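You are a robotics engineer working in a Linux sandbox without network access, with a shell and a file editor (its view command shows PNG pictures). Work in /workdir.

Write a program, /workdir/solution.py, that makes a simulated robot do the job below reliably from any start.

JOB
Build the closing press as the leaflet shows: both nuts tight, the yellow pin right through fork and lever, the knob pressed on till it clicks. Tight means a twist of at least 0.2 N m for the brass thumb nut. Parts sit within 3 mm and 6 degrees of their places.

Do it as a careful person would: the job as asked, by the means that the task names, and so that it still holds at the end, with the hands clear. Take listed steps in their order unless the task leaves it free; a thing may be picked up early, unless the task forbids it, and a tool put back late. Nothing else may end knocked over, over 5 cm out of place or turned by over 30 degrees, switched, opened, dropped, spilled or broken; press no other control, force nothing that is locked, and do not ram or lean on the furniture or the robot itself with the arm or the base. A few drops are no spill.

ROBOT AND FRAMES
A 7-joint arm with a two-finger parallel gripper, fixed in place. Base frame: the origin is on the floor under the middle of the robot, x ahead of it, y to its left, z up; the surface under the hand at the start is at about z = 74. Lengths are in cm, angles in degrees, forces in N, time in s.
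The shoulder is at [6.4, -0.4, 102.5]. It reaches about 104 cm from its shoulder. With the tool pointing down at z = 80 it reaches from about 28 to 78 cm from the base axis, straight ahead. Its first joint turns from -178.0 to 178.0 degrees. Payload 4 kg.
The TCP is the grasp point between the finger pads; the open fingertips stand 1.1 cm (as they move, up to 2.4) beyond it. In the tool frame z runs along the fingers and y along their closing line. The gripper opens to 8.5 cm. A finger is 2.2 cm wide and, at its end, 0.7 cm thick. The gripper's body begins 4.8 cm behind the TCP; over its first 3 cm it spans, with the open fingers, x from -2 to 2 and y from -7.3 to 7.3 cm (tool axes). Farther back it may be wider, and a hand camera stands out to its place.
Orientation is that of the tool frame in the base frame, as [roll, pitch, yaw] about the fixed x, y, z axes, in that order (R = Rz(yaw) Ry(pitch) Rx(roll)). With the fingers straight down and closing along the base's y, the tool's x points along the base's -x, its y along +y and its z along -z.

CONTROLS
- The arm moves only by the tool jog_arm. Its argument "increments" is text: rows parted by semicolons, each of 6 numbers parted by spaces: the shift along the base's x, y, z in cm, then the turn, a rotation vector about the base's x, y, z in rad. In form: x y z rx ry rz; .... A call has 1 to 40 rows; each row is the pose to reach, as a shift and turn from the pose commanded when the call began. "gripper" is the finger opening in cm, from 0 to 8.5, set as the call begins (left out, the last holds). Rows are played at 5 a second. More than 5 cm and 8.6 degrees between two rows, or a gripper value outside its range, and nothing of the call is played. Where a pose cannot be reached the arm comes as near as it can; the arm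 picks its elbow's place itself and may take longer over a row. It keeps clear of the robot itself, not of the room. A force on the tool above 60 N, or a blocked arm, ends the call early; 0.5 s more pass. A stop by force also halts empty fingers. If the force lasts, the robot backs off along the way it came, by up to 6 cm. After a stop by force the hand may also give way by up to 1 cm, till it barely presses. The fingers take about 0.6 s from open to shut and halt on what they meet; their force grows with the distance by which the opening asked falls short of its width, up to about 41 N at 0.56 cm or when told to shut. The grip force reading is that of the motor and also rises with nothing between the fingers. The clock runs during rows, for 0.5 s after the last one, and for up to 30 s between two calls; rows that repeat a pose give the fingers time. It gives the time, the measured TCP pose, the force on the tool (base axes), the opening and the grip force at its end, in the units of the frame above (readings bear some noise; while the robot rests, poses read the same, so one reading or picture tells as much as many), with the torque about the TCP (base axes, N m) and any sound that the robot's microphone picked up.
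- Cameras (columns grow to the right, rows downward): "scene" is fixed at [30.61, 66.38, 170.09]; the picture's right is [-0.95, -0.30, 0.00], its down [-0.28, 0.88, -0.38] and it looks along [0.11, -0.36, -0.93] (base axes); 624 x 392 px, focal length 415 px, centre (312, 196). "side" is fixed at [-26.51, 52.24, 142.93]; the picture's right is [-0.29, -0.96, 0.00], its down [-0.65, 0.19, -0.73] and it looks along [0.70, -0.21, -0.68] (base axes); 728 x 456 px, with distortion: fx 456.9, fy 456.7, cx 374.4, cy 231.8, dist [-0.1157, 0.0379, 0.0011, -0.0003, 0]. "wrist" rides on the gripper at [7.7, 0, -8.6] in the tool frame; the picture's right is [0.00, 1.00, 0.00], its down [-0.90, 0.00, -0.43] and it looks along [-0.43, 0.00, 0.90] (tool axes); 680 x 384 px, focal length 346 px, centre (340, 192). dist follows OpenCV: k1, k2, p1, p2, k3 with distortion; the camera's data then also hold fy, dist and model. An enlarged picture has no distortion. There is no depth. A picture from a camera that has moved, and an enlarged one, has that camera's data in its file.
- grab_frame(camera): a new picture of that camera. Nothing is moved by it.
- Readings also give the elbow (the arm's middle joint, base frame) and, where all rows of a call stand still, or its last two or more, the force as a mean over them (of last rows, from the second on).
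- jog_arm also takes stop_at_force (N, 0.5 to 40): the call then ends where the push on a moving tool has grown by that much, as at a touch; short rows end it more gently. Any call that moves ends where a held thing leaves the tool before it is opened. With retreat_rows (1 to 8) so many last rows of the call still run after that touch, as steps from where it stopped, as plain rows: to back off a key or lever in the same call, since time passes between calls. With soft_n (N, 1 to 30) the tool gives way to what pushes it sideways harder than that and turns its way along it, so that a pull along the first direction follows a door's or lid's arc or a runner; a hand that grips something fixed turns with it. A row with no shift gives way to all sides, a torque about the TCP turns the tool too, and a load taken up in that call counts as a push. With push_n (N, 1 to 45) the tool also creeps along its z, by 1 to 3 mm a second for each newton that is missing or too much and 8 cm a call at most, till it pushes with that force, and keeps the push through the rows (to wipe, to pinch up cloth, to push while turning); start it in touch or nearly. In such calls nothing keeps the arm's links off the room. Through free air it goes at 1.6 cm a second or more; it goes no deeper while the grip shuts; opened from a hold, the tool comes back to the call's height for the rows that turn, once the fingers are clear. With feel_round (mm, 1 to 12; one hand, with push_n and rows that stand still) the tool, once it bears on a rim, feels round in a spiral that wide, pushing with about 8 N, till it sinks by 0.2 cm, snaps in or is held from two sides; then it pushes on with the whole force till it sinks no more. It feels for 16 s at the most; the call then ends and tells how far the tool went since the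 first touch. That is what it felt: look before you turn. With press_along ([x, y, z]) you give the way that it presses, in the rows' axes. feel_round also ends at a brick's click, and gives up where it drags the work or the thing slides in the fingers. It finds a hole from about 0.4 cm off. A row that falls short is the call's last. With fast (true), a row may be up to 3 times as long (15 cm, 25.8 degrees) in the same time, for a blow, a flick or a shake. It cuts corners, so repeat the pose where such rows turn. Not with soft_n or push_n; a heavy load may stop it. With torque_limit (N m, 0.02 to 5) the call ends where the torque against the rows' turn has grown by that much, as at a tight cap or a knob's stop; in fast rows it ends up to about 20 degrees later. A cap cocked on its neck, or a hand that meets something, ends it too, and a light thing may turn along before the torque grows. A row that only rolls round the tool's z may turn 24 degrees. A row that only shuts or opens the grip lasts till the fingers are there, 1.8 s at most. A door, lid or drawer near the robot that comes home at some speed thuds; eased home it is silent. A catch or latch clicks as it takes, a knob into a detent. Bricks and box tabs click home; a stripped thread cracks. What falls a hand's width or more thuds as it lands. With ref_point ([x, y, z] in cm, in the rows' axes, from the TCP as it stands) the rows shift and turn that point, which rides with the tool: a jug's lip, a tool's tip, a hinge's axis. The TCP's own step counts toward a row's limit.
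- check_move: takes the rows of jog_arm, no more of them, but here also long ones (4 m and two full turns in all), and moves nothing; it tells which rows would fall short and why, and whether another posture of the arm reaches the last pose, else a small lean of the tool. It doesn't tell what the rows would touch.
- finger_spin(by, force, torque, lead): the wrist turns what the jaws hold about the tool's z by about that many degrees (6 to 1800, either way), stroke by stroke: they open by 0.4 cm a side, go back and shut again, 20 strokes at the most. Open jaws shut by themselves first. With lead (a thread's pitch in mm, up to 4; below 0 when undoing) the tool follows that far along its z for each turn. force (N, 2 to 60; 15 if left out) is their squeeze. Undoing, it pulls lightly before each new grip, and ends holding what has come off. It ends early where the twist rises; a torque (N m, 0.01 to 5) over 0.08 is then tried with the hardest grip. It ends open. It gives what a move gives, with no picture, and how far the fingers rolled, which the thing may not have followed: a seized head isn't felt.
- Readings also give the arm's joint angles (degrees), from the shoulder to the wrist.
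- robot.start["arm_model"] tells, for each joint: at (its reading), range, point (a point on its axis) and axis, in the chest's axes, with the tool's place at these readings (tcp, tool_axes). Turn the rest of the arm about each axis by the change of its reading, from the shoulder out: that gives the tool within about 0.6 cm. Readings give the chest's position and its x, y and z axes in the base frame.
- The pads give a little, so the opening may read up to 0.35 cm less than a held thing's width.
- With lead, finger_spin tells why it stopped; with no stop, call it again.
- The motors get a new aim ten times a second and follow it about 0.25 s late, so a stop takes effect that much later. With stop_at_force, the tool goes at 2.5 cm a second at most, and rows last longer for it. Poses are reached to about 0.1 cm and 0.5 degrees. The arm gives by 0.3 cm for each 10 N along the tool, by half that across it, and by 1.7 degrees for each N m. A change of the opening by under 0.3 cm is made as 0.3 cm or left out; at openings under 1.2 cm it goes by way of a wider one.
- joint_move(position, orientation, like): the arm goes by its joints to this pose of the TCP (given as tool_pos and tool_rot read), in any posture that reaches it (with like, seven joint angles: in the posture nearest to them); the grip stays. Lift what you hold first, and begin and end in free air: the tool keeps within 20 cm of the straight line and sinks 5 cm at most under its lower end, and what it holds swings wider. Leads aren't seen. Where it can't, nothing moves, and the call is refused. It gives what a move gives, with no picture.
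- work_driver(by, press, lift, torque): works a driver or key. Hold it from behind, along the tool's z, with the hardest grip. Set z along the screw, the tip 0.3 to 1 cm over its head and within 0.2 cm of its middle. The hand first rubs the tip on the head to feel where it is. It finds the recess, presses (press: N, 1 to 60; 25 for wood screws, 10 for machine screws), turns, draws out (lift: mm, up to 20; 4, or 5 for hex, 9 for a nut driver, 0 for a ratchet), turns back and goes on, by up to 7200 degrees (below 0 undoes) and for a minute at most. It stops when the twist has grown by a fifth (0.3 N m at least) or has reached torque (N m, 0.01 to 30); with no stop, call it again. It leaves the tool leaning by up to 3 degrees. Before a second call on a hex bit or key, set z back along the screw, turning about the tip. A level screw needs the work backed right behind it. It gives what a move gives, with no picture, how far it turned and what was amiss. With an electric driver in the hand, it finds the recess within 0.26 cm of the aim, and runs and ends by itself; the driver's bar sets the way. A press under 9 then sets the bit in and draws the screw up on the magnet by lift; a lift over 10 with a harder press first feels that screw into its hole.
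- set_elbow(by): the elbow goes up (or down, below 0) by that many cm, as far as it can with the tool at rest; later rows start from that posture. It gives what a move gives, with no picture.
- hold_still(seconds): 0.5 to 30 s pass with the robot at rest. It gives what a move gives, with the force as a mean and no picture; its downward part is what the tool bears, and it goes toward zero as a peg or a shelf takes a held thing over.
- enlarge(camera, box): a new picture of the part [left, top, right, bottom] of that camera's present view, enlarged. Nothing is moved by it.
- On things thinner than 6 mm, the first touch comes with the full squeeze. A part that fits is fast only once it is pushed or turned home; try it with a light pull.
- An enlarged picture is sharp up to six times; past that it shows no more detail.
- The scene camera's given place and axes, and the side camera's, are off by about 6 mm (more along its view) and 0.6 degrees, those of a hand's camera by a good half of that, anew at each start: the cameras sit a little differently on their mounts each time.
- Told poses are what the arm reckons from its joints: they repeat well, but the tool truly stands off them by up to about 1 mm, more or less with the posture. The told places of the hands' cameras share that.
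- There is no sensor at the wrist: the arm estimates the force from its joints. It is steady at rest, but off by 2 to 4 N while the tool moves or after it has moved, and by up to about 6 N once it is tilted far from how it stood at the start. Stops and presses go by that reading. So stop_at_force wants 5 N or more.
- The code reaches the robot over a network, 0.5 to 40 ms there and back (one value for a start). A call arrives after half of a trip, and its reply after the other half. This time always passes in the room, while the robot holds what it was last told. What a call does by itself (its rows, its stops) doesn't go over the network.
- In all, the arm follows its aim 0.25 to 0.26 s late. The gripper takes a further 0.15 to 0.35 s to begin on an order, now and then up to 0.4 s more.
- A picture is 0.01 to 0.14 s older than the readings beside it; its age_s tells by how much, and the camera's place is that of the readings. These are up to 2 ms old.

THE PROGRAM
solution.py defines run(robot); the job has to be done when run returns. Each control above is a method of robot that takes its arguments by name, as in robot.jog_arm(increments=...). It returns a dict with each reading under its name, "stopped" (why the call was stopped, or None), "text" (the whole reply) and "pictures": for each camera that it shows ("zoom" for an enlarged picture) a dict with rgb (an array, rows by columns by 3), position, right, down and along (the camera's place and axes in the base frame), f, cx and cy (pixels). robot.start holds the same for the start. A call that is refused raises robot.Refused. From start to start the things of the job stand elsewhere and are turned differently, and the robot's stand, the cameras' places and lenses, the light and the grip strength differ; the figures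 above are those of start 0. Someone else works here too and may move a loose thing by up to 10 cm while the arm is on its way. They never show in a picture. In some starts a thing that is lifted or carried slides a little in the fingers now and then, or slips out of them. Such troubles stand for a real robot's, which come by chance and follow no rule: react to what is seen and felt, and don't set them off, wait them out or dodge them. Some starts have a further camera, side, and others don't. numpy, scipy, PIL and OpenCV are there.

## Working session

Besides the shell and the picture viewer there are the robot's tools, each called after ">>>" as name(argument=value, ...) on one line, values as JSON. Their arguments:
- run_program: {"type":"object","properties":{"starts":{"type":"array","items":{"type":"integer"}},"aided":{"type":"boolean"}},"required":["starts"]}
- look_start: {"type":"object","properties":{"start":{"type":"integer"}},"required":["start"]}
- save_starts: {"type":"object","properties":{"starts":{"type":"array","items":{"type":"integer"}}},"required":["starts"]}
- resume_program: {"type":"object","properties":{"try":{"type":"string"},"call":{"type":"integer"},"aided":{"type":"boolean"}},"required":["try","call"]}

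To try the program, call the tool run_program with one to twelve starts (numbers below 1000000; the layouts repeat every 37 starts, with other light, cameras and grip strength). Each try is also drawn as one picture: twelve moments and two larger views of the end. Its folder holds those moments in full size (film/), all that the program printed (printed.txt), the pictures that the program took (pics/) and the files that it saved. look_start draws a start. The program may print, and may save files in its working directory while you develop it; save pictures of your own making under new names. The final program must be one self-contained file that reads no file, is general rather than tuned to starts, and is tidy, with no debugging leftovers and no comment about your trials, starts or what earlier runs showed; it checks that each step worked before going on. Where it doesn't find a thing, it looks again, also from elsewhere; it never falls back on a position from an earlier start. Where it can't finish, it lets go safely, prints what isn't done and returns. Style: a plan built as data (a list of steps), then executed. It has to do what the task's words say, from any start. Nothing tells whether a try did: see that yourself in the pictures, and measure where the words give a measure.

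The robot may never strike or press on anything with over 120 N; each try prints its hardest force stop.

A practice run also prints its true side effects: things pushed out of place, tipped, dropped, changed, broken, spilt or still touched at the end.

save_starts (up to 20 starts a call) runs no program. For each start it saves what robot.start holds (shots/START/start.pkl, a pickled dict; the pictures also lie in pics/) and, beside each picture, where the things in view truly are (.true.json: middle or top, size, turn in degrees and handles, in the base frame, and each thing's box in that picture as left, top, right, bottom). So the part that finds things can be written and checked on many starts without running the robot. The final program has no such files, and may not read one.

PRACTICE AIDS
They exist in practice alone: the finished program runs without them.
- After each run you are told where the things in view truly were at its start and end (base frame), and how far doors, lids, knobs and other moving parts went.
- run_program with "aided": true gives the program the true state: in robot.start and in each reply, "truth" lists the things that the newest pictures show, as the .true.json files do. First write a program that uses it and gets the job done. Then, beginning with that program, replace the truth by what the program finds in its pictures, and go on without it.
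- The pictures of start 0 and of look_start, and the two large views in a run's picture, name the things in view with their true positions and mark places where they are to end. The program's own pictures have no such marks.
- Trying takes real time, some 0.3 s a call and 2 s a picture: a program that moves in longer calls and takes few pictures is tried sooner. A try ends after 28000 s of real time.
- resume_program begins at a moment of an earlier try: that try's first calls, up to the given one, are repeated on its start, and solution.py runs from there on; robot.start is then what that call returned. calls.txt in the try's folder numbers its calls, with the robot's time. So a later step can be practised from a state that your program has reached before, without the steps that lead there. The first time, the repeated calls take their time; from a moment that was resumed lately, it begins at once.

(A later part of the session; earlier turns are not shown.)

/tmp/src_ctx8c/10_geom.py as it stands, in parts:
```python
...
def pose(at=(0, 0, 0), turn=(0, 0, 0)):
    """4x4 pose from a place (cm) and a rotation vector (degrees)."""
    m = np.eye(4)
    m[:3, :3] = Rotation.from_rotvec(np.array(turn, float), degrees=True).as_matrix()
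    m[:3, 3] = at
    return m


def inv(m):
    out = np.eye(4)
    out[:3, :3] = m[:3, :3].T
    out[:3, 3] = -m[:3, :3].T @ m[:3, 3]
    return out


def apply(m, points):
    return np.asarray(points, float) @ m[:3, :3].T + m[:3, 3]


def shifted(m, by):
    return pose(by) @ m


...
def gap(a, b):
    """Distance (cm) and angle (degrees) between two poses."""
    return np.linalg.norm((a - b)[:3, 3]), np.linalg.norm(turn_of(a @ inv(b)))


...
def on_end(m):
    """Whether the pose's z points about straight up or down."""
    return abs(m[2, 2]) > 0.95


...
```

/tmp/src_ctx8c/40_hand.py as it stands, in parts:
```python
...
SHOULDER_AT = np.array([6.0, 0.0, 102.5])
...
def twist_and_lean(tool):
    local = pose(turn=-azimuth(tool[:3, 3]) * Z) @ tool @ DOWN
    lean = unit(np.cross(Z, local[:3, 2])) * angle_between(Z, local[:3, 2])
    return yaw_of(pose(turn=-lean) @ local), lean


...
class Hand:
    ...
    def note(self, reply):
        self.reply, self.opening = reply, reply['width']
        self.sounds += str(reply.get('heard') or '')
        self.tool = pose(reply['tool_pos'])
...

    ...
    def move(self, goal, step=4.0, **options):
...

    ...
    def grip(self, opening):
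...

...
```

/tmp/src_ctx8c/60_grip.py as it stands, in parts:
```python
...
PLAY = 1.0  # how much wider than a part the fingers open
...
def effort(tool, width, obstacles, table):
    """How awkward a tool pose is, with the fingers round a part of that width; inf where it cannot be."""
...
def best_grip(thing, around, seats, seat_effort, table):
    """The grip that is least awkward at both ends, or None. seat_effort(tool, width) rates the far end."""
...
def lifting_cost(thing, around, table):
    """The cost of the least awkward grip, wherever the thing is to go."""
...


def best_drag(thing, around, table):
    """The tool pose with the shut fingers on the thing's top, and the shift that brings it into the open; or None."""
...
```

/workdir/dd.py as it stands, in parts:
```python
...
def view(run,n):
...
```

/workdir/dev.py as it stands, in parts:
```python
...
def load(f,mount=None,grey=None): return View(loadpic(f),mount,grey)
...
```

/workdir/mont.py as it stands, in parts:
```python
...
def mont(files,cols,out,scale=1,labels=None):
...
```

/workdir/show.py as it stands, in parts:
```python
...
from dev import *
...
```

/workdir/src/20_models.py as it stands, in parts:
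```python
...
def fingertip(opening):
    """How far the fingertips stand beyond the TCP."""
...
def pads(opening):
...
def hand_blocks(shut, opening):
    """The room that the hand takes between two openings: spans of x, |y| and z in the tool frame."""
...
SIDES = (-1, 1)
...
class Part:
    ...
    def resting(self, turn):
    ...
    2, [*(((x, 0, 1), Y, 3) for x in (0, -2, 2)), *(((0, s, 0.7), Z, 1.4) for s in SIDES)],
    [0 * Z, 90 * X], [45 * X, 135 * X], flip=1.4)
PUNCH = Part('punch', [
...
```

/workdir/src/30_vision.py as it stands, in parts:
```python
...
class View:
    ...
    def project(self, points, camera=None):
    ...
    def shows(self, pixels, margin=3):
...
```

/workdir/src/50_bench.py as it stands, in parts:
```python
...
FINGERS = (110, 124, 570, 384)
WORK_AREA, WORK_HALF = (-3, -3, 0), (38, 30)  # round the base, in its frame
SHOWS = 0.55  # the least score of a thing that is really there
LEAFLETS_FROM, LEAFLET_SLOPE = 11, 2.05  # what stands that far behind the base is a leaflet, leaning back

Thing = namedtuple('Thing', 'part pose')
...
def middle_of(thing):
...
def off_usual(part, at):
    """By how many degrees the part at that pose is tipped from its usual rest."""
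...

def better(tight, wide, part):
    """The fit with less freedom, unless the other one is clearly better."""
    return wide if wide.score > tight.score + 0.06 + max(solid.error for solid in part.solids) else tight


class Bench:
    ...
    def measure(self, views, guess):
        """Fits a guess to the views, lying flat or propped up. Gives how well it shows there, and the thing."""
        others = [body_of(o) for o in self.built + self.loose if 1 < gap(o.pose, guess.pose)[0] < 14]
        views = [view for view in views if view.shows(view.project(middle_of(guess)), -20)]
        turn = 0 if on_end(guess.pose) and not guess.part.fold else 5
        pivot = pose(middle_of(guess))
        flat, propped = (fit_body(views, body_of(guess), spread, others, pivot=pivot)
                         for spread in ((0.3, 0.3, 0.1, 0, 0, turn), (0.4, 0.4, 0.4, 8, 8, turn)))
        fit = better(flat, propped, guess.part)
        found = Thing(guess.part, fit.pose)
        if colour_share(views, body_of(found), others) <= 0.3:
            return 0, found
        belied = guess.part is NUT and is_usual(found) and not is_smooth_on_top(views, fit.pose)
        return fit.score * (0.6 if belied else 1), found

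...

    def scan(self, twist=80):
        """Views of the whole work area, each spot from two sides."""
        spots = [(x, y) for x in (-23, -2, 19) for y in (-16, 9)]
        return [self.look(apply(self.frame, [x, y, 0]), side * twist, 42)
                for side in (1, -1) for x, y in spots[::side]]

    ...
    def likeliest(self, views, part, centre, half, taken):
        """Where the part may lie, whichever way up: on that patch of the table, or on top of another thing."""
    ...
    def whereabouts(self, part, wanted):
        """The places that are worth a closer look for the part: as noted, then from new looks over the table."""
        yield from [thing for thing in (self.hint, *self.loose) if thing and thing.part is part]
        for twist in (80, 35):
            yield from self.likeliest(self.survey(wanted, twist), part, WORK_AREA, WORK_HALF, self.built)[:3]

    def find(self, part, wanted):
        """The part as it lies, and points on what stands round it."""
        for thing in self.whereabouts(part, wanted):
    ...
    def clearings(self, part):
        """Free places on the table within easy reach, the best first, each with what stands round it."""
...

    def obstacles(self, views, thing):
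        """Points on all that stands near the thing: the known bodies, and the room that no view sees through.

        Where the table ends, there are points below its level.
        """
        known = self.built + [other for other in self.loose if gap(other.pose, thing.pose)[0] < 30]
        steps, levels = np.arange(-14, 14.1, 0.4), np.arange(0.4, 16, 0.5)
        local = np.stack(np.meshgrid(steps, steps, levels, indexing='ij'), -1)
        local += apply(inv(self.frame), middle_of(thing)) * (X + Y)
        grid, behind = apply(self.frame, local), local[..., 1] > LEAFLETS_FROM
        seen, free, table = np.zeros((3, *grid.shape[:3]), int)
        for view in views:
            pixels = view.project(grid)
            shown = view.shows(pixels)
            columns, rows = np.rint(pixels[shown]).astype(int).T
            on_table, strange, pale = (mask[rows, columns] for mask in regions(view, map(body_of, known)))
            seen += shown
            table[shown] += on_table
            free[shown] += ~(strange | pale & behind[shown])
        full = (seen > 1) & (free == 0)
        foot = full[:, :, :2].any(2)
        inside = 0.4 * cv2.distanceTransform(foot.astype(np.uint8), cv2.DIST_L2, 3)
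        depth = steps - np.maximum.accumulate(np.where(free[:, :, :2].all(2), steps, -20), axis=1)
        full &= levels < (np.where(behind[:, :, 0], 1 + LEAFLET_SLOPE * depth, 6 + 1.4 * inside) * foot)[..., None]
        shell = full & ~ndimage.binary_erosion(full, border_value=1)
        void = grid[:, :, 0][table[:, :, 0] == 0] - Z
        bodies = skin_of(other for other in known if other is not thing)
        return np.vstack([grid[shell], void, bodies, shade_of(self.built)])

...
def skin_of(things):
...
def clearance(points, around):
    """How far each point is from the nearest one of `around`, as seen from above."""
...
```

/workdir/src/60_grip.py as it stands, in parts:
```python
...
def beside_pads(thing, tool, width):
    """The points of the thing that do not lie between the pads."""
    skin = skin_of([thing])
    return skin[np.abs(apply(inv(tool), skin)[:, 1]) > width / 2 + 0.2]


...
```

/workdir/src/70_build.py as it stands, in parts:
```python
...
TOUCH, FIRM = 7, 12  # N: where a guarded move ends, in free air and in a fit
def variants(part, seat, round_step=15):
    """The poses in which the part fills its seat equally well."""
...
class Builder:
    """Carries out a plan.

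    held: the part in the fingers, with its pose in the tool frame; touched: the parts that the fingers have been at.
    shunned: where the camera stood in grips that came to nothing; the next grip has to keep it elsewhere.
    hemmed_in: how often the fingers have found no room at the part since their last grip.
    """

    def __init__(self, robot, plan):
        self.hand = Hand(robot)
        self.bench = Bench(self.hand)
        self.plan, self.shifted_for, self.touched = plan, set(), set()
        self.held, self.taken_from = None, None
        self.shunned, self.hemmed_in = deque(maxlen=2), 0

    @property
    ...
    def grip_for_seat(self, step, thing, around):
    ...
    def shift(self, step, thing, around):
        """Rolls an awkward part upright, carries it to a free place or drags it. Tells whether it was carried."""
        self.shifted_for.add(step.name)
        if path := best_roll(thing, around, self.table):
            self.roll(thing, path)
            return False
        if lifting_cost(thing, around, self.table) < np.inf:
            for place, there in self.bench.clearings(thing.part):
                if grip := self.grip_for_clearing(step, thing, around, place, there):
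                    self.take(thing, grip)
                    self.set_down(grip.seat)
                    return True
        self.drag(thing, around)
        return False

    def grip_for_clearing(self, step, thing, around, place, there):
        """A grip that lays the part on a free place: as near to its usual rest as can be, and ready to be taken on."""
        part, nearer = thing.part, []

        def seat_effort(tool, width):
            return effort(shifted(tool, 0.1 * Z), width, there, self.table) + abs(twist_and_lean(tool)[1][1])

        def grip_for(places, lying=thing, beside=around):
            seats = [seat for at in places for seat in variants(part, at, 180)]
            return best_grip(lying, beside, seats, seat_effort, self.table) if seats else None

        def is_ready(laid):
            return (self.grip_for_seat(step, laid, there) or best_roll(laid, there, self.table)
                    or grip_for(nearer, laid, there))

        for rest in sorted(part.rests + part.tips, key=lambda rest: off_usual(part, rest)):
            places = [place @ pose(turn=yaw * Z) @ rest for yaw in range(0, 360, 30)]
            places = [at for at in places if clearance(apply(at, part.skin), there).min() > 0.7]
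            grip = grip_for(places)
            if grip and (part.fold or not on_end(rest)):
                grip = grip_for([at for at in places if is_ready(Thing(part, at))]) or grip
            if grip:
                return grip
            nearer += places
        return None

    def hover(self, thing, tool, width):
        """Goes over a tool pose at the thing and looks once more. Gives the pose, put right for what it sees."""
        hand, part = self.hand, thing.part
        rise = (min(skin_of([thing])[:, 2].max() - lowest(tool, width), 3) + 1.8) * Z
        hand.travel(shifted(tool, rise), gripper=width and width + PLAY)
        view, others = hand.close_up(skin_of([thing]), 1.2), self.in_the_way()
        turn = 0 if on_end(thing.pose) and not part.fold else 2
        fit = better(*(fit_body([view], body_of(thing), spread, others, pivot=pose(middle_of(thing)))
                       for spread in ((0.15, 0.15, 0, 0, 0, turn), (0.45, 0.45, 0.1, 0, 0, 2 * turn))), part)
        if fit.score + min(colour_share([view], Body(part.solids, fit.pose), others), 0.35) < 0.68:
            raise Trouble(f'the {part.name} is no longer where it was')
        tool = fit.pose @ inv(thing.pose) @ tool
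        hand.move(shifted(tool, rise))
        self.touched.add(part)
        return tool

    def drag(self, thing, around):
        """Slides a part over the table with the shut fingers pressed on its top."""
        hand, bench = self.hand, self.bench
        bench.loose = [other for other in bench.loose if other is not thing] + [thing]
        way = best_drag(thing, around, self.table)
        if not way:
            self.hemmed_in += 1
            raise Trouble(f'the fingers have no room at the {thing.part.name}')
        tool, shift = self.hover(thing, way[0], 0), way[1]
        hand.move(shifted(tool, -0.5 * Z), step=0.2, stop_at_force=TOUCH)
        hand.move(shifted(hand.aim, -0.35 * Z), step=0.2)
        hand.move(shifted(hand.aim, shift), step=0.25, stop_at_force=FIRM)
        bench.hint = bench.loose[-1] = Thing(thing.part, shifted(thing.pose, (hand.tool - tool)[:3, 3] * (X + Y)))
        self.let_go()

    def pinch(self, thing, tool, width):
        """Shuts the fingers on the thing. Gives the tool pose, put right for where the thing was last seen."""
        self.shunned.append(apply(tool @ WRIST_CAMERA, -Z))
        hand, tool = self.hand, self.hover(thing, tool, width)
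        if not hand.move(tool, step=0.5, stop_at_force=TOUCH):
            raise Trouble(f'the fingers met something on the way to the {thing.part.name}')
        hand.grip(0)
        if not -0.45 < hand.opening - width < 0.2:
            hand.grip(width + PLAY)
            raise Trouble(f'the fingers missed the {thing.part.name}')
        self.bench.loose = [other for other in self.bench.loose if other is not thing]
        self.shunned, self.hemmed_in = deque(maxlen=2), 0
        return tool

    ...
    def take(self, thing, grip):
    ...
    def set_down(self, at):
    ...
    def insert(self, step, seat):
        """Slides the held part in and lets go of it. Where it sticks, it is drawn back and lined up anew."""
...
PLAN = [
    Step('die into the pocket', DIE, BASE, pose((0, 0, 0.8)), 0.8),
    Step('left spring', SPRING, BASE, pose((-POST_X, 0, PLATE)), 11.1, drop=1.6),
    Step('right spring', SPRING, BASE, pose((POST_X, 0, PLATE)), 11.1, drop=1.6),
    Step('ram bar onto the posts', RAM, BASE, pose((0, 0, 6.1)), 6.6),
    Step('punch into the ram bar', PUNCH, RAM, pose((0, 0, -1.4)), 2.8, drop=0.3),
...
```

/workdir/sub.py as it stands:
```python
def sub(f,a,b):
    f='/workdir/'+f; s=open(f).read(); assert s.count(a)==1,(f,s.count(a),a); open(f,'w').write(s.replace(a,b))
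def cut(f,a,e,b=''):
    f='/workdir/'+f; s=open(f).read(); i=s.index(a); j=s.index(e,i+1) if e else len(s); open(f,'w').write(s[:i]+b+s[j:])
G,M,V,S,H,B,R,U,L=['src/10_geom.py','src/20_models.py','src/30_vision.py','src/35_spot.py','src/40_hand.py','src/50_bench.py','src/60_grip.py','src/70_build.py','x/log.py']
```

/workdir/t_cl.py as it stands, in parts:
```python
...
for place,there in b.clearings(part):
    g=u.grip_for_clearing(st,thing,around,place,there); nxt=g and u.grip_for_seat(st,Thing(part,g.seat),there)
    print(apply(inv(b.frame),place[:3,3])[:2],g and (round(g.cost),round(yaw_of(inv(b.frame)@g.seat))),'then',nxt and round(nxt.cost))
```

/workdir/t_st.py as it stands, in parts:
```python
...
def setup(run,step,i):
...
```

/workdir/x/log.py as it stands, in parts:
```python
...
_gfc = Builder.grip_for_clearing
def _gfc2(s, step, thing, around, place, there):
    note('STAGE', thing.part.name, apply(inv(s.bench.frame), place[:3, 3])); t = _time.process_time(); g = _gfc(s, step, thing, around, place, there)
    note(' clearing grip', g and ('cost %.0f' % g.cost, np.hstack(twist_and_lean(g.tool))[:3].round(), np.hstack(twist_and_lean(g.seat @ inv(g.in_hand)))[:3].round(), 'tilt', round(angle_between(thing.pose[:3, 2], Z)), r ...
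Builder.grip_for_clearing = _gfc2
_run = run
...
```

```bash
cd /workdir && cat > /tmp/t1.py <<'E'
import sys; sys.path.insert(0,'/workdir')
from t_st import *
u,b,thing,V=setup('048_start129',7,154)
around=b.obstacles(V,thing); g=u.grip_for_seat(PLAN[7],thing,around)
print(g.cost,np.hstack(twist_and_lean(g.tool))[:3].round(),g.tool[:3,3],apply(inv(thing.pose),g.tool[:3,3]).round(2))
def room(tool,width,pts):
    blocks=hand_blocks(width+PLAY,width+PLAY); local=apply(inv(tool),pts); local[:,1]=abs(local[:,1])
    out=np.maximum(blocks[:,None,:,0]-local,local-blocks[:,None,:,1]).clip(0); d=np.sqrt((out**2).sum(2)); i=np.unravel_index(d.argmin(),d.shape)
    return round(d.min(),2),i[0],apply(inv(thing.pose),pts[i[1]]).round(1)
for dz in np.arange(0,5.1,0.5):
    t=shifted(g.tool,dz*Z); print(dz,t[2,3].round(2),'self',room(t,g.width,skin_of([thing])),'around',room(t,g.width,around)[:2])
E
python3 /tmp/t1.py
```

```text
86.1204545414788 [-53.  20.  15.] [39.924 41.807 76.852] [ 3.45 -0.17  2.38]
0.0 76.85 self (np.float64(0.37), np.int64(1), array([1.5, 2.2, 0.7])) around (np.float64(2.0), np.int64(0))
0.5 77.35 self (np.float64(0.35), np.int64(1), array([1.5, 2.2, 1.4])) around (np.float64(2.25), np.int64(0))
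1.0 77.85 self (np.float64(0.36), np.int64(1), array([1.4, 2.7, 1.8])) around (np.float64(2.57), np.int64(0))
1.5 78.35 self (np.float64(0.3), np.int64(1), array([1.4, 2.7, 2.1])) around (np.float64(2.86), np.int64(2))
2.0 78.85 self (np.float64(0.27), np.int64(1), array([1.4, 2.7, 2.8])) around (np.float64(2.85), np.int64(2))
2.5 79.35 self (np.float64(0.18), np.int64(1), array([1.4, 2.7, 3.2])) around (np.float64(2.89), np.int64(2))
3.0 79.85 self (np.float64(0.16), np.int64(1), array([1.4, 3.1, 3.6])) around (np.float64(3.01), np.int64(2))
3.5 80.35 self (np.float64(0.08), np.int64(1), array([1.4, 2.7, 4.3])) around (np.float64(3.21), np.int64(2))
4.0 80.85 self (np.float64(0.01), np.int64(1), array([1.4, 3.1, 4.6])) around (np.float64(3.47), np.int64(2))
4.5 81.35 self (np.float64(0.12), np.int64(1), array([1.4, 3.1, 5. ])) around (np.float64(3.72), np.int64(0))
5.0 81.85 self (np.float64(0.27), np.int64(0), array([1.4, 3.1, 5. ])) around (np.float64(4.02), np.int64(0))
```

```bash
cd /workdir && awk '/DROPPED ram/{f=1} f' runs/048_start125/log.txt | grep "STAGE\|clearing\|FOUND\| grip\|measure" | cut -c1-170 | sed -n 6,24p; time python3 t_cl.py 048_start125 3
```

```text
 fit68 measure ram bar score 0.87 n885 d[-0.   -0.02  0.01] r[ 0.  -0.   0.1] truth-fit [ 0.02  0.04 -0.  ] tilt 90 yaw 180.0
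 fit69 measure ram bar score 0.91 n1037 d[-0.01 -0.04 -0.01] r[-1.3  0.3  0.2] truth-fit [0.02 0.06 0.01] tilt 90 yaw 180.0
 fit70 measure ram bar score 0.87 n885 d[-0.   -0.    0.01] r[ 0.  0. -0.] truth-fit [ 0.02  0.04 -0.01] tilt 90 yaw 180.0
 fit71 measure ram bar score 0.91 n1037 d[-0.   -0.02 -0.01] r[-1.3  0.3  0.1] truth-fit [0.02 0.06 0.01] tilt 90 yaw 180.0
FOUND ram bar [ 2. 10.  2.] 90 truth-fit [ 0.02  0.04 -0.  ] tilt 90 yaw 180.0
 no grip fetch ram bar
 grip shift ram bar cost 34 pick [-51.  -4.  -3.] place [-51.  -4.  -3.] r 72.395 12754 cpu 0.005
STAGE ram bar [  4.5 -11.    0. ]
 clearing grip ('cost 49', array([-51.,  -4.,  -3.]), array([84.,  5., -1.]), 'tilt', 90, 90) cpu 0.35
  #230 t418  grip<pinch<take<shift {'gripper': 0.0} p[51.46, 56.35, 76.57] F[-2.1, -2.7, 0.3] w1.4 q3=17 q7=-49  
  #237 t431  grip<let_go<set_down<shift {'gripper': 2.4} p[38.26, 39.55, 76.49] F[-1.7, 0.0, 3.6] w2.38 q3=-12 q7=80  
 fit78 measure ram bar score 0.95 n896 d[0.11 0.08 0.07] r[-0.   0.  -0.1] truth-fit [-0.07 -0.02 -0.05] tilt 90 yaw -45.0
 fit79 measure ram bar score 0.95 n1038 d[0.12 0.11 0.17] r[ 1.1 -1.  -0.1] truth-fit [-0.08 -0.05 -0.15] tilt 90 yaw -45.0
 fit80 measure ram bar score 0.95 n905 d[-0.    0.    0.04] r[ 0. -0.  0.] truth-fit [-0.07 -0.02 -0.08] tilt 90 yaw -45.0
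 fit81 measure ram bar score 0.95 n1048 d[0.01 0.03 0.1 ] r[ 1.1 -1.  -0. ] truth-fit [-0.08 -0.05 -0.15] tilt 90 yaw -45.0
FOUND ram bar [  5. -11.   2.] 90 truth-fit [-0.07 -0.02 -0.05] tilt 90 yaw -45.0
 no grip fetch ram bar
 grip shift ram bar cost 25 pick [-96.   0.   0.] place [-96.  -0.  -0.] r 51.173 11910 cpu 0.003
STAGE ram bar [22.75 -8.5   0.  ]
[  4.5 -11. ] (49, 0) then None
[22.75 -8.5 ] (52, 90) then None
[-19.25 -20.25] (143, -120) then None
[-29.5 -20. ] (123, 180) then None
real	0m5.189s
user	0m5.249s
sys	0m0.132s
```

```bash
cd /workdir && cat > /tmp/t2.py <<'E'
import sys; sys.path.insert(0,'/workdir'); sys.argv=['x','048_start125','3']
src=open('/workdir/t_cl.py').read().split('for place,there')[0]; exec(src)
import matplotlib; matplotlib.use('Agg')
E
python3 -c "import matplotlib" 2>&1; cat > /tmp/t2.py <<'E'
import sys; sys.path.insert(0,'/workdir'); sys.argv=['x','048_start125','3']
src=open('/workdir/t_cl.py').read().split('for place,there')[0]; exec(src)
img=np.zeros((700,900,3),np.uint8)
def px(p): q=apply(inv(b.frame),p); return np.c_[450+10*q[...,0].ravel(),300-10*q[...,1].ravel()].astype(int),q[...,2].ravel()
for place,there in b.clearings(part):
    P,z=px(there)
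    for (x,y),h in sorted(zip(P.tolist(),z),key=lambda t:t[1]): cv2.circle(img,(x,y),1,(255,0,0) if h<0 else (60,int(min(60+15*h,255)),int(min(20*h,255))),-1)
    cv2.circle(img,tuple(px(place[:3,3])[0][0].tolist()),6,(255,255,255),1)
    out=[]
    for a in (45,50,55,60):
        rest=part.resting(pose(turn=a*X)); places=[place@pose(turn=yaw*Z)@rest for yaw in range(0,360,30)]
        places=[at for at in places if clearance(apply(at,part.skin),there).min()>0.7]
        se=lambda tool,width: effort(shifted(tool,0.1*Z),width,there,u.table)+abs(twist_and_lean(tool)[1][1])
        seats=[s for at in places for s in variants(part,at,180)]
        g=best_grip(thing,around,seats,se,u.table) if seats else None
        out.append((a,len(places),g and round(g.cost)))
    print(apply(inv(b.frame),place[:3,3])[:2],out)
cv2.circle(img,tuple(px(SHOULDER_AT)[0][0].tolist()),9,(0,255,255),1)
cv2.imwrite('/workdir/v/a.png',img)
E
python3 /tmp/t2.py
```

```text
Traceback (most recent call last):
  File "<string>", line 1, in <module>
    import matplotlib
ModuleNotFoundError: No module named 'matplotlib'
[  4.5 -11. ] [(45, 0, None), (50, 0, None), (55, 0, None), (60, 0, None)]
[22.75 -8.5 ] [(45, 0, None), (50, 0, None), (55, 0, None), (60, 2, 75)]
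[-19.25 -20.25] [(45, 2, 143), (50, 2, 125), (55, 2, 110), (60, 2, 99)]
[-29.5 -20. ] [(45, 2, 123), (50, 2, 111), (55, 2, 100), (60, 2, 91)]
```

View /workdir/v/a.png

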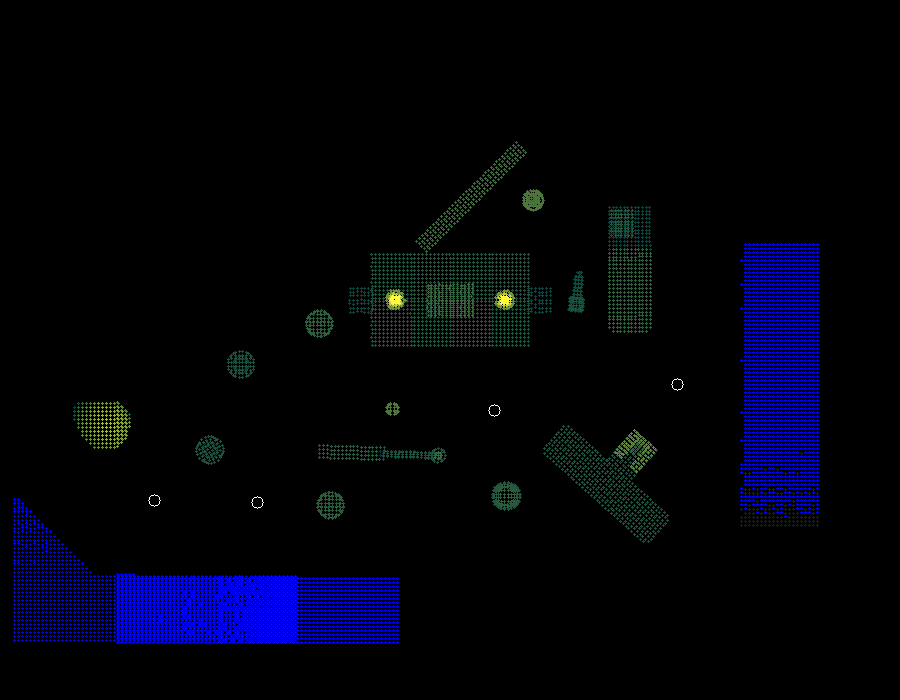

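```bash
cd /workdir && ls runs/048_start123 runs/048_start123/film | head -30; tail -30 runs/048_start123/log.txt | cut -c1-160 | grep -v fit | tail; awk '/^STEP 6/{f=1} f' runs/048_start126/log.txt | grep -v "^ fit" | cut -c1-200 | head -30
```

```text
runs/048_start123:
calls.txt
film
film.png
fits.pkl
log.txt
nogrip.pkl
pics
printed.txt
solution.py
state_0.pkl
state_1.pkl
state_2.pkl
state_3.pkl
state_4.pkl
state_5.pkl
state_6.pkl
state_7.pkl
state_8.pkl
state_9.pkl

runs/048_start123/film:
00_0s.png
01_43s.png
02_105s.png
03_155s.png
04_222s.png
05_313s.png
06_441s.png
07_647s.png
  #617 t1299  grip<pinch<take<fetch {'gripper': 0.0} p[21.85, 53.85, 76.77] F[-0.4, -0.5, 2.2] w2.69 q3=11 q7=-21  
  #618 t1300  take<fetch<do  p[21.84, 53.83, 78.37] F[0.1, -0.3, -0.2] w2.69 q3=11 q7=-21  
  #620 t1302  _tr<line_up<insert  p[21.8, 53.79, 94.71] F[-0.2, 0.1, 0.2] w2.69 q3=12 q7=-24  
  #621 t1303  _tr<line_up<insert {'gripper': 8.5} p[27.62, 51.95, 96.73] F[-1.7, 0.2, 1.0] w8.47 q3=13 q7=-17  {'heard': 'thud'}
DROPPED thumb nut [-22.  -5.  21.]
TROUBLE test drop
  #622 t1305  grip<let_go<recover<do {'gripper': 3.69} p[27.62, 51.95, 96.73] F[-1.7, 0.1, 1.0] w3.67 q3=13 q7=-17  
  #623 t1306  let_go<recover<do  p[27.58, 51.95, 99.24] F[-0.5, -0.4, 0.6] w3.71 q3=13 q7=-17  
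GAVE UP the thumb nut is not to be seen
  #686 t1442  let_go<recover  p[20.63, 46.47, 108.63] F[-0.2, -0.3, 1.5] w8.53 q3=-5 q7=-34  
STEP 6 right spacer call 904
GAVE UP the spacer is not to be seen
  #978 t2017  let_go<recover  p[1.8, 57.83, 101.12] F[-0.5, -1.5, -2.0] w8.52 q3=-39 q7=80  
```

```bash
cd /workdir && grep -n "spacer" runs/048_start126/log.txt | grep -v "inspect\|hover\|check_hold" | cut -c1-170 | tail -32; grep -n "thud" runs/048_start126/log.txt | cut -c1-150 | tail -8; python3 - <<'E'
import cv2,glob
a=[cv2.imread(sorted(glob.glob(f'/workdir/runs/{r}/film/*.png'))[k]) for r,k in (('048_start123',-1),('048_start126',-1))]
print([x.shape for x in a]); import numpy as np
cv2.imwrite('/workdir/v/a.png',np.hstack([cv2.resize(x,(760,int(760*x.shape[0]/x.shape[1]))) for x in a]))
E
```

```text
5: grip keep_in_reach spacer cost 10 pick [115.   0.  -0.] place [70. -0. -0.] r 43.311 20911 cpu 0.006
586:STEP 5 left spacer call 854
587: fit278 measure spacer score 0.85 n466 d[-0.04 -0.02 -0.05] r[0. 0. 0.] truth-fit [-0.03  0.04 -0.15] tilt 0 yaw -97.0
588: fit279 measure spacer score 0.85 n467 d[-0.05 -0.03 -0.07] r[-0.9  1.4  0. ] truth-fit [-0.02  0.04 -0.12] tilt 0 yaw -97.0
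589:FOUND spacer [  2. -23.   1.] 0 truth-fit [-0.03  0.04 -0.15] tilt 0 yaw -97.0
590: grip fetch spacer cost 21 pick [-1. -0.  0.] place [-1. -0.  0.] r 29.618 13640 cpu 0.14
601:DROPPED spacer [  2. -23.  22.]
616: fit294 measure spacer score 0.86 n466 d[-0.03  0.09 -0.02] r[0. 0. 0.] truth-fit [-0.02  0.02 -0.1 ] tilt 0 yaw -88.0
617: fit295 measure spacer score 0.86 n467 d[-0.03  0.09 -0.03] r[0.3 0.9 0. ] truth-fit [-0.02  0.02 -0.09] tilt 0 yaw -88.0
618: fit296 measure spacer score 0.86 n467 d[-0.   -0.   -0.01] r[0. 0. 0.] truth-fit [-0.02  0.02 -0.09] tilt 0 yaw -88.0
619: fit297 measure spacer score 0.86 n466 d[-0.   -0.   -0.01] r[0.3 0.9 0. ] truth-fit [-0.02  0.02 -0.09] tilt 0 yaw -88.0
620:FOUND spacer [  2. -23.   1.] 0 truth-fit [-0.02  0.02 -0.1 ] tilt 0 yaw -88.0
621: grip fetch spacer cost 21 pick [-1. -0.  0.] place [-1. -0.  0.] r 29.714 13606 cpu 0.131
646:STEP 6 right spacer call 904
647: fit308 measure spacer score 0.45 n467 d[-0.19  0.08  0.  ] r[0. 0. 0.] truth-fit [ 28.99 -12.68   7.37] tilt 0 yaw -87.0
648: fit309 measure spacer score 0.49 n440 d[-0.23  0.08 -0.28] r[-2.3 -3.7 -0. ] truth-fit [ 29.04 -12.68   7.65] tilt 0 yaw -87.0
649: fit310 measure spacer score 0.46 n467 d[-0.11  0.03 -0.01] r[0. 0. 0.] truth-fit [ 28.99 -12.69   7.39] tilt 0 yaw -87.0
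650: fit311 measure spacer score 0.49 n457 d[-0.1   0.01 -0.19] r[-2.3 -2.2 -0. ] truth-fit [ 28.99 -12.67   7.57] tilt 0 yaw -87.0
651: fit312 measure spacer score 0.51 n425 d[ 0.19  0.06 -0.02] r[ 0.  0. -2.] truth-fit [ 29.4  -10.31   7.16] tilt 0 yaw -87.0
652: fit313 measure spacer score 0.43 n420 d[-0.42 -0.01  0.33] r[1.  0.  1.8] truth-fit [ 30.01 -10.24   6.81] tilt 0 yaw -87.0
653: fit314 measure spacer score 0.55 n439 d[-0.02 -0.   -0.01] r[0. 0. 0.] truth-fit [ 29.49 -12.95   7.41] tilt 0 yaw -87.0
654: fit315 measure spacer score 0.54 n438 d[-0.02 -0.01 -0.08] r[-1.4  0.7  0. ] truth-fit [ 29.5  -12.94   7.47] tilt 0 yaw -87.0
655: fit316 measure spacer score 0.45 n464 d[-0.08 -0.11  0.01] r[0. 0. 0.] truth-fit [ 29.66 -10.36   7.36] tilt 0 yaw -87.0
656: fit317 measure spacer score 0.43 n464 d[0.33 0.37 0.18] r[ 1.3 -1.1  0. ] truth-fit [ 29.26 -10.85   7.19] tilt 0 yaw -87.0
657:GAVE UP the spacer is not to be seen
45:  #79 t152  travel<_tr<line_up  p[30.15, 37.23, 97.39] F[0.6, 0.2, -0.8] w0.0 q3=19 q7=-44 stopped in row 12: the held thing left the tool; the com
69:  #103 t201  _tr<line_up<insert {'gripper': 8.5} p[32.79, 40.33, 97.4] F[0.3, -0.3, -2.0] w8.52 q3=-6 q7=6  {'heard': 'thud'}
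72:  #104 t203  grip<let_go<recover<do {'gripper': 4.0} p[32.74, 40.32, 97.41] F[0.6, 0.1, -1.6] w3.96 q3=-6 q7=6  {'heard': 'thud, thud'}
273:  #332 t640  _tr<line_up<insert {'gripper': 8.5} p[40.34, 51.75, 94.46] F[0.0, -0.6, -0.8] w8.52 q3=4 q7=5  {'heard': 'thud'}
368:  #484 t964  _tr<line_up<insert {'gripper': 8.5} p[22.01, 51.34, 97.47] F[-0.3, 1.1, -2.0] w8.52 q3=-19 q7=-9  {'heard': 'thud'}
498:  #729 t1524  travel<_tr<line_up  p[26.05, 51.52, 97.41] F[0.4, -1.2, -0.7] w0.0 q3=-22 q7=-15 stopped in row 12: the held thing left the tool; th
526:  #774 t1630  travel<_tr<set_down<shift  p[24.48, 36.29, 96.44] F[1.4, 0.8, -0.9] w0.0 q3=-23 q7=34 stopped in row 15: the held thing left the too
[(400, 640, 3), (400, 640, 3)]
```

View /workdir/v/a.png

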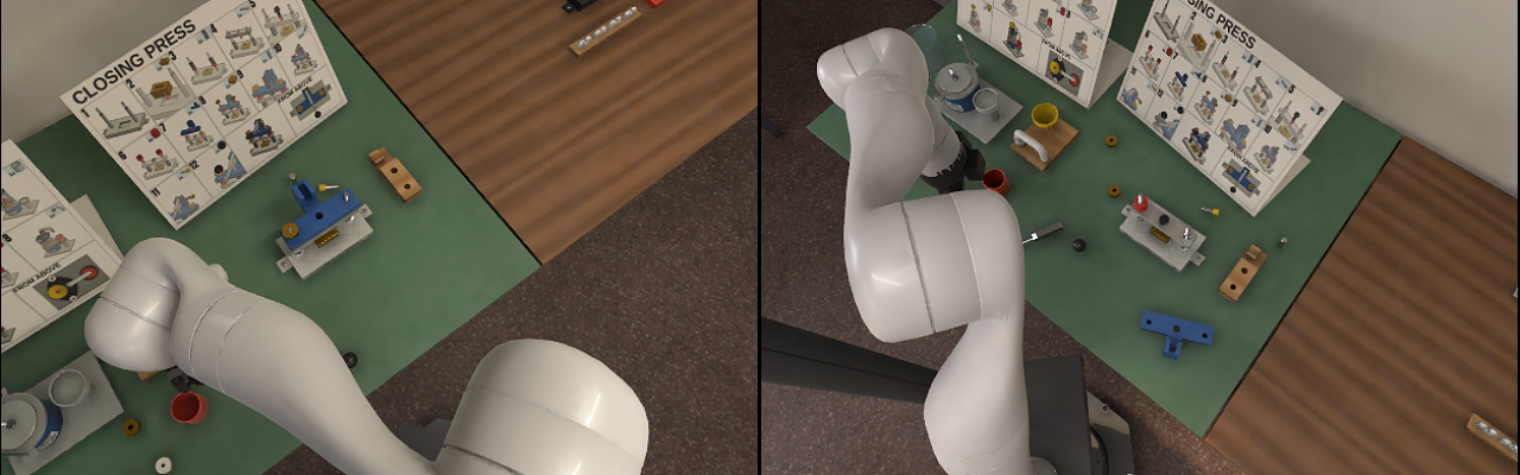

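```bash
cd /workdir && python3 - <<'E'
from dd import *
run='048_start126'
for s in range(7):
    d=pickle.load(open(f'runs/{run}/state_{s}.pkl','rb'))
    print(s,d['call'],[(apply(inv(d['frame']),p[:3,3]).round(1).tolist(),p[:3,3].round(0).tolist()) for n,p in d['loose'] if n=='spacer'])
import glob
fs=sorted(glob.glob(f'runs/{run}/film/*.png')); print([os.path.basename(f) for f in fs])
mont([cv2.imread(f)[:,:,::-1] for f in fs[:9]],3,'/workdir/v/a.png',0.8,[os.path.basename(f) for f in fs[:9]])
E
sed -n 20,75p runs/048_start126/log.txt | grep -v "^ fit" | cut -c1-170 | grep "TROUBLE\|DROP\|FOUND\|left the"
```

```text
0 43 [([-5.4, -11.2, 0.0], [24.0, 39.0, 74.0]), ([1.7, -23.3, 0.0], [20.0, 26.0, 74.0])]
1 231 [([-5.4, -11.2, 0.0], [24.0, 39.0, 74.0]), ([1.7, -23.3, 0.0], [20.0, 26.0, 74.0])]
2 260 [([-5.4, -11.2, 0.0], [24.0, 39.0, 74.0]), ([1.7, -23.3, 0.0], [20.0, 26.0, 74.0])]
3 289 [([-5.4, -11.2, 0.0], [24.0, 39.0, 74.0]), ([1.7, -23.3, 0.0], [20.0, 26.0, 74.0])]
4 317 [([-5.4, -11.2, 0.0], [24.0, 39.0, 74.0]), ([1.7, -23.3, 0.0], [20.0, 26.0, 74.0])]
5 854 [([1.7, -23.2, 0.1], [20.0, 26.0, 74.0]), ([-34.8, -11.4, 0.0], [3.0, 60.0, 74.0])]
6 904 [([-34.8, -11.4, 0.0], [3.0, 60.0, 74.0])]
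['00_0s.png', '01_44s.png', '02_117s.png', '03_174s.png', '04_261s.png', '05_446s.png', '06_621s.png', '07_977s.png', '08_1178s.png', '09_1408s.png', '10_1732s.png', '11_2019s.png']
  #58 t114  travel<_tr<line_up  p[28.89, 34.72, 88.63] F[0.0, -2.3, -1.5] w0.0 q3=1 q7=56 stopped in row 5: the held thing left the tool; the commanded pose is now the me
TROUBLE the part slipped out of the fingers
FOUND die [  1. -10.   1.] 0 truth-fit [-0.05 -0.    0.07] tilt 0 yaw 149.0
  #79 t152  travel<_tr<line_up  p[30.15, 37.23, 97.39] F[0.6, 0.2, -0.8] w0.0 q3=19 q7=-44 stopped in row 12: the held thing left the tool; the commanded pose is now the 
TROUBLE the part slipped out of the fingers
FOUND die [ 0. -9.  1.] 0 truth-fit [-0.06 -0.03 -0.09] tilt 0 yaw 172.0
DROPPED die [ 0. -4. 21.]
TROUBLE test drop
```

View /workdir/v/a.png

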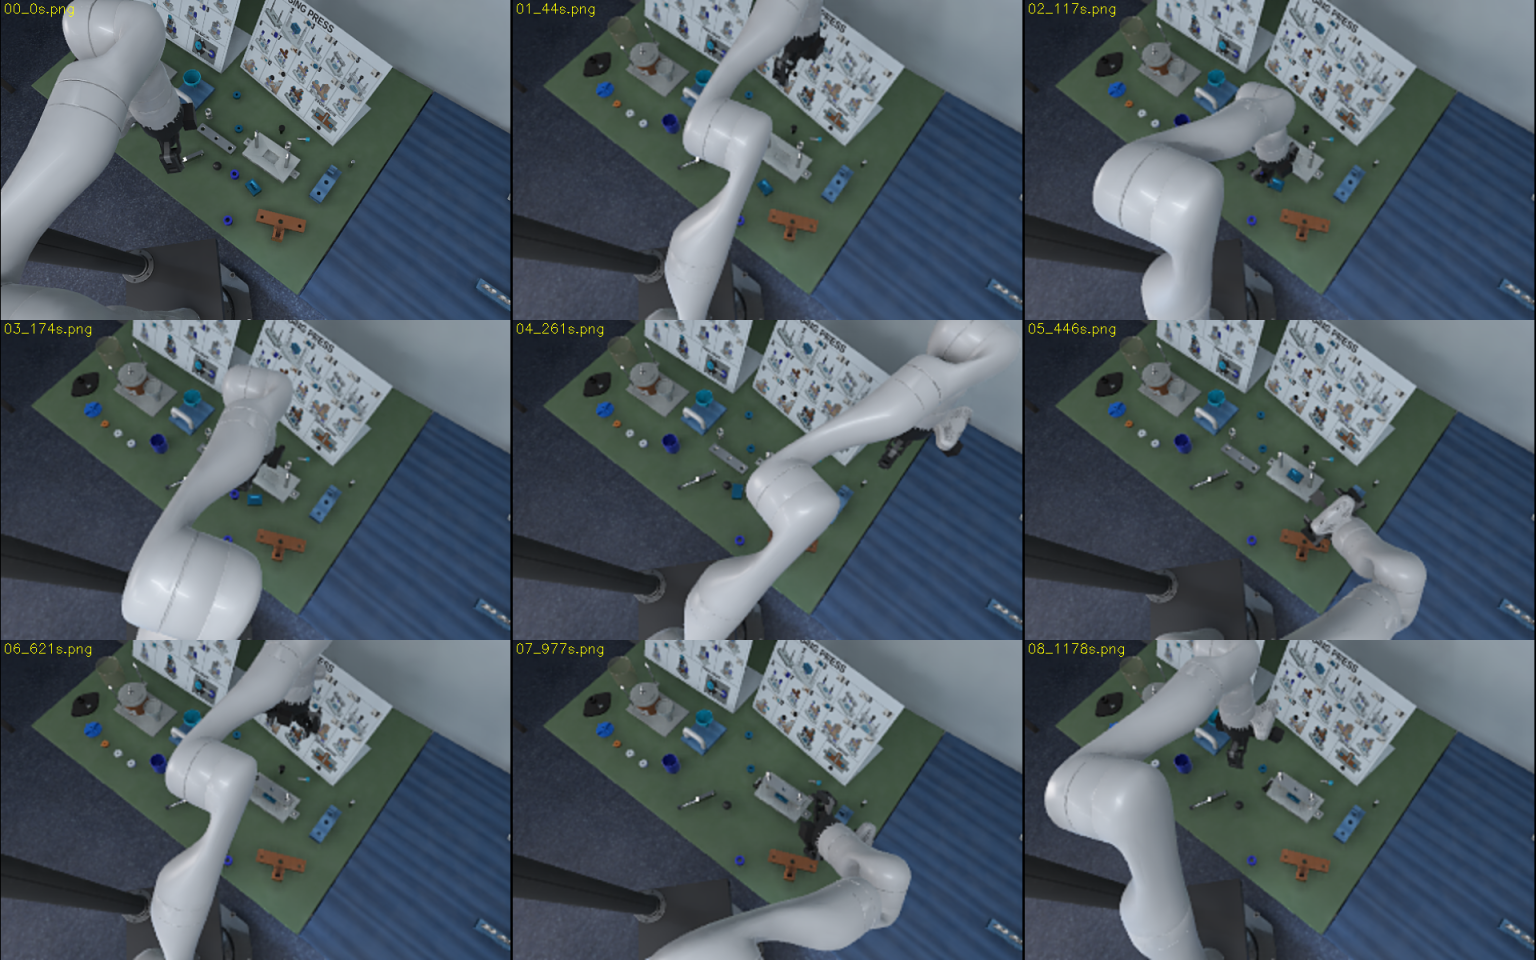

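```bash
cd /workdir && cp -r src /tmp/src_ctx11a && cat x/res.py && python3 - <<'E'
from sub import *
sub(B,"""        known = self.built + [other for other in self.loose if gap(other.pose, thing.pose)[0] < 30]
""","""        near = [other for other in self.loose if gap(other.pose, thing.pose)[0] < 30]
        known = self.built + [other for other in near if other is thing or not self.has_moved(views, other)]
""")
sub(B,"""    def obstacles(self, views, thing):
""","""    def has_moved(self, views, thing):
        \"\"\"Whether the views show the place of a noted thing, and not the thing in it.\"\"\"
        return len(showing(views, thing)) > 1 and self.measure(views, thing)[0] < SHOWS

    def obstacles(self, views, thing):
""")
sub(B,"""        views = [view for view in views if view.shows(view.project(middle_of(guess)), -20)]
        turn = 0 if on_end(guess.pose) and not guess.part.fold else 5
""","""        views, turn = showing(views, guess), 0 if on_end(guess.pose) and not guess.part.fold else 5
""")
sub(B,"""def better(tight, wide, part):""","""def showing(views, thing):
    return [view for view in views if view.shows(view.project(middle_of(thing)), -20)]


def better(tight, wide, part):""")
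sub(B,"""WORK_AREA, WORK_HALF = (-3, -3, 0), (38, 30)  # round the base, in its frame
""","""WORK_AREA, WORK_HALF = (-3, -3, 0), (38, 30)  # round the base, in its frame
FAR_AREA, FAR_HALF = (-50, -3, 0), (13, 30)  # where the table goes on beside it
""")
sub(B,"""    def scan(self, twist=80):
        \"\"\"Views of the whole work area, each spot from two sides.\"\"\"
        spots = [(x, y) for x in (-23, -2, 19) for y in (-16, 9)]
""","""    def scan(self, twist=80, columns=(-23, -2, 19)):
        \"\"\"Views of the whole work area, or of other strips across the table, each spot from two sides.\"\"\"
        spots = [(x, y) for x in columns for y in (-16, 9)]
""")
sub(B,"""self.built)[:3]

    def find(""","""self.built)[:3]
        yield from self.likeliest(self.scan(columns=FAR_AREA[:1]), part, FAR_AREA, FAR_HALF, self.built)[:1]

    def find(""")
sub(R,"""    \"\"\"The points of the thing that do not lie between the pads.\"\"\"
    skin = skin_of([thing])
    return skin[np.abs(apply(inv(tool), skin)[:, 1]) > width / 2 + 0.2]
""","""    \"\"\"The points of the thing that do not lie between the pads, and the room under them.\"\"\"
    skin = skin_of([thing])
    beside = skin[np.abs(apply(inv(tool), skin)[:, 1]) > width / 2 + 0.2]
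    return np.vstack([beside - depth * Z for depth in (0, 2, 4)])
""")
sub(M,"[45 * X, 135 * X], flip=1.4)","[45 * X, 57 * X], flip=1.4)")
sub(U,"""    shunned: where the camera stood in grips that came to nothing; the next grip has to keep it elsewhere.
""","""    shunned: where the camera stood or the fingers were stopped in grips that came to nothing; the next keeps off these.
""")
sub(U,"""        self.held, self.taken_from = None, None
        self.shunned, self.hemmed_in = deque(maxlen=2), 0
""","""        self.held, self.taken_from = None, None
        self.shunned, self.hemmed_in = [], 0
""")
sub(U,"""        self.shunned, self.hemmed_in = deque(maxlen=2), 0
        return tool""","""        self.shunned, self.hemmed_in = [], 0
        return tool""")
sub(U,"""        if not hand.move(tool, step=0.5, stop_at_force=TOUCH):
            raise""","""        if not hand.move(tool, step=0.5, stop_at_force=TOUCH):
            self.shunned += [apply(tool, [0, side * (width + PLAY) / 2, fingertip(width) - 0.5]) for side in SIDES]
            raise""")
sub(U,"""        way = best_drag(thing, around, self.table)
""","""        way, self.shunned = best_drag(thing, around, self.table), []
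""")
sub(U,"""            for place, there in self.bench.clearings(thing.part):
                if grip := self.grip_for_clearing(step, thing, around, place, there):
                    self.take(thing, grip)
                    self.set_down(grip.seat)
                    return True
""","""            ways = [self.grip_for_clearing(step, thing, around, *free) for free in self.bench.clearings(thing.part)]
            if grip := min(ways, key=lambda way: way[0])[1]:
                self.take(thing, grip)
                self.set_down(grip.seat)
                return True
""")
sub(U,"""        \"\"\"A grip that lays the part on a free place: as near to its usual rest as can be, and ready to be taken on.\"\"\"
""","""        \"\"\"A grip that lays the part on a free place: as near to its usual rest as can be, and ready to be taken on.

        Gives how far it falls short of that, and the grip or None.
        \"\"\"
""")
sub(U,"""        for rest in sorted(part.rests + part.tips, key=lambda rest: off_usual(part, rest)):
""","""        for rank, rest in enumerate(sorted(part.rests + part.tips, key=lambda rest: off_usual(part, rest))):
""")
cut(U,"""            grip = grip_for(places)
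""","""    def hover(""","""            if grip := grip_for(places):
                distinct = places if part.fold or not on_end(rest) else places[:1]
                ready = grip_for([at for at in distinct if is_ready(Thing(part, at))])
                return rank + 0.5 * (not ready), ready or grip
            nearer += places
        return np.inf, None

""")
E
grep -n "deque" src/*; sed -n 1,16p src/10_geom.py
```

```text
def run(robot):
    b = Builder(_Robot(robot), PLAN); _restore(b, RUN, FROM)
    try:
        for index in range(FROM, TO): b.do(PLAN[index])
    except (Trouble, GiveUp) as e: print('Trouble', e)
    finally: _pickle.dump(dict(pics=_S['pics'], fits=_S['fits'], frame=b.bench.frame, mount=b.hand.mount), open('fits.pkl', 'wb'))
src/10_geom.py:8:from collections import deque, namedtuple
"""Builds the closing press.

Every part is a small solid model whose outline is fitted to pictures of the hand's camera: on the table, in the
fingers and in its seat. PLAN, at the end, lists the steps. Lengths are in cm, angles in degrees, forces in N.
"""
import contextlib
import itertools
from collections import deque, namedtuple

import cv2
import numpy as np
from scipy import ndimage
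from scipy.spatial import KDTree
from scipy.spatial.transform import Rotation

# ---------------------------------------------------------------- poses
```

```bash
cd /workdir && python3 - <<'E'
from sub import *
sub(G,"from collections import deque, namedtuple","from collections import namedtuple")
sub(U,"""                distinct = places if part.fold or not on_end(rest) else places[:1]
                ready = grip_for([at for at in distinct if is_ready(Thing(part, at))])
                return""","""                ready = grip if is_ready(grip.seat) else grip_for([at for at in places if is_ready(at)])
                return""")
sub(U,"""        def is_ready(laid):
            return""","""        def is_ready(at):
            laid = Thing(part, at)
            return""")
sub(L,"t = _time.process_time(); g = _gfc(s, step, thing, around, place, there)","t = _time.process_time(); rank, g = _gfc(s, step, thing, around, place, there)")
sub(L,"note(' clearing grip', g and","note(' clearing grip', rank, g and")
sub(L,"'cpu', _time.process_time() - t); return g\nBuilder.grip_for_clearing","'cpu', _time.process_time() - t); return rank, g\nBuilder.grip_for_clearing")
sub('t_cl.py',"g=u.grip_for_clearing(st,thing,around,place,there);","rank,g=u.grip_for_clearing(st,thing,around,place,there); print(rank,end=' ');")
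E
head -20 dev.py; awk 'length>120{print FILENAME": "FNR}' src/*; time python3 t_cl.py 048_start125 3
cat > /tmp/t3.py <<'E'
import sys,time; sys.path.insert(0,'/workdir')
from t_st import *
for run,step,i in (('048_start122',3,148),('048_start132',3,145),('048_start129',7,154)):
    u,b,thing,V=setup(run,step,i); t=time.time()
    around=b.obstacles(V,thing); t=time.time()-t; g=u.grip_for_seat(PLAN[step],thing,around)
    print(run,'obst %.1fs'%t,g and (round(g.cost),np.hstack(twist_and_lean(g.tool))[:3].round(),apply(inv(thing.pose),g.tool[:3,3]).round(1)),'lift',lifting_cost(thing,around,u.table),'drag',(best_drag(thing,around,u.table) or [0,None])[1])
E
python3 /tmp/t3.py
```

```text
import glob,json,pickle,os,sys
import numpy as np
np.set_printoptions(precision=3,suppress=True,linewidth=170)
for _f in sorted(glob.glob('/workdir/src/*.py')): exec(compile(open(_f).read(),_f,'exec'))
from mont import mont
def loadpic(f):
    j=json.load(open(f[:-3]+'json')); j['rgb']=cv2.imread(f)[:,:,::-1].copy(); return j
def load(f,mount=None,grey=None): return View(loadpic(f),mount,grey)
def draw(view,bodies,others=(),k=1,im=None,col=(0,255,255)):
    if im is None: im=cv2.resize(view.rgb[:,:,::-1],None,fx=k,fy=k,interpolation=cv2.INTER_CUBIC)
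    for b in bodies:
        e=Edges(view,b,others,3)
        if not len(e.points): continue
        o,w=e.match(np.zeros(len(e.points)),1.6)
        for p,ww in zip(e.pixels,w):
            cv2.circle(im,tuple(np.rint(((p+0.5)*k-0.5)*8).astype(int).tolist()),7,col if ww>0.2 else (255,0,255),-1,cv2.LINE_AA,3)
    return im
import inspect
def shape_fit(views,fn,P,pspread,mount=None,fixed=(),sig=0.1,iters=5,others=(),per_view=0.02):
    allp={k:v.default for k,v in inspect.signature(fn).parameters.items()}
3.5 [  4.5 -11. ] (49, 0) then None
3.5 [22.75 -8.5 ] (52, 90) then None
1.5 [-19.25 -20.25] (143, -120) then None
1.5 [-29.5 -20. ] (123, 180) then None
048_start122 obst 0.8s None lift inf drag [-5.796 -1.553  0.   ]
048_start132 obst 0.7s None lift inf drag [0.518 1.932 0.   ]
048_start129 obst 0.6s None lift inf drag [ 3.864 -1.035  0.   ]
real	0m11.148s
user	0m16.785s
sys	0m0.124s
```

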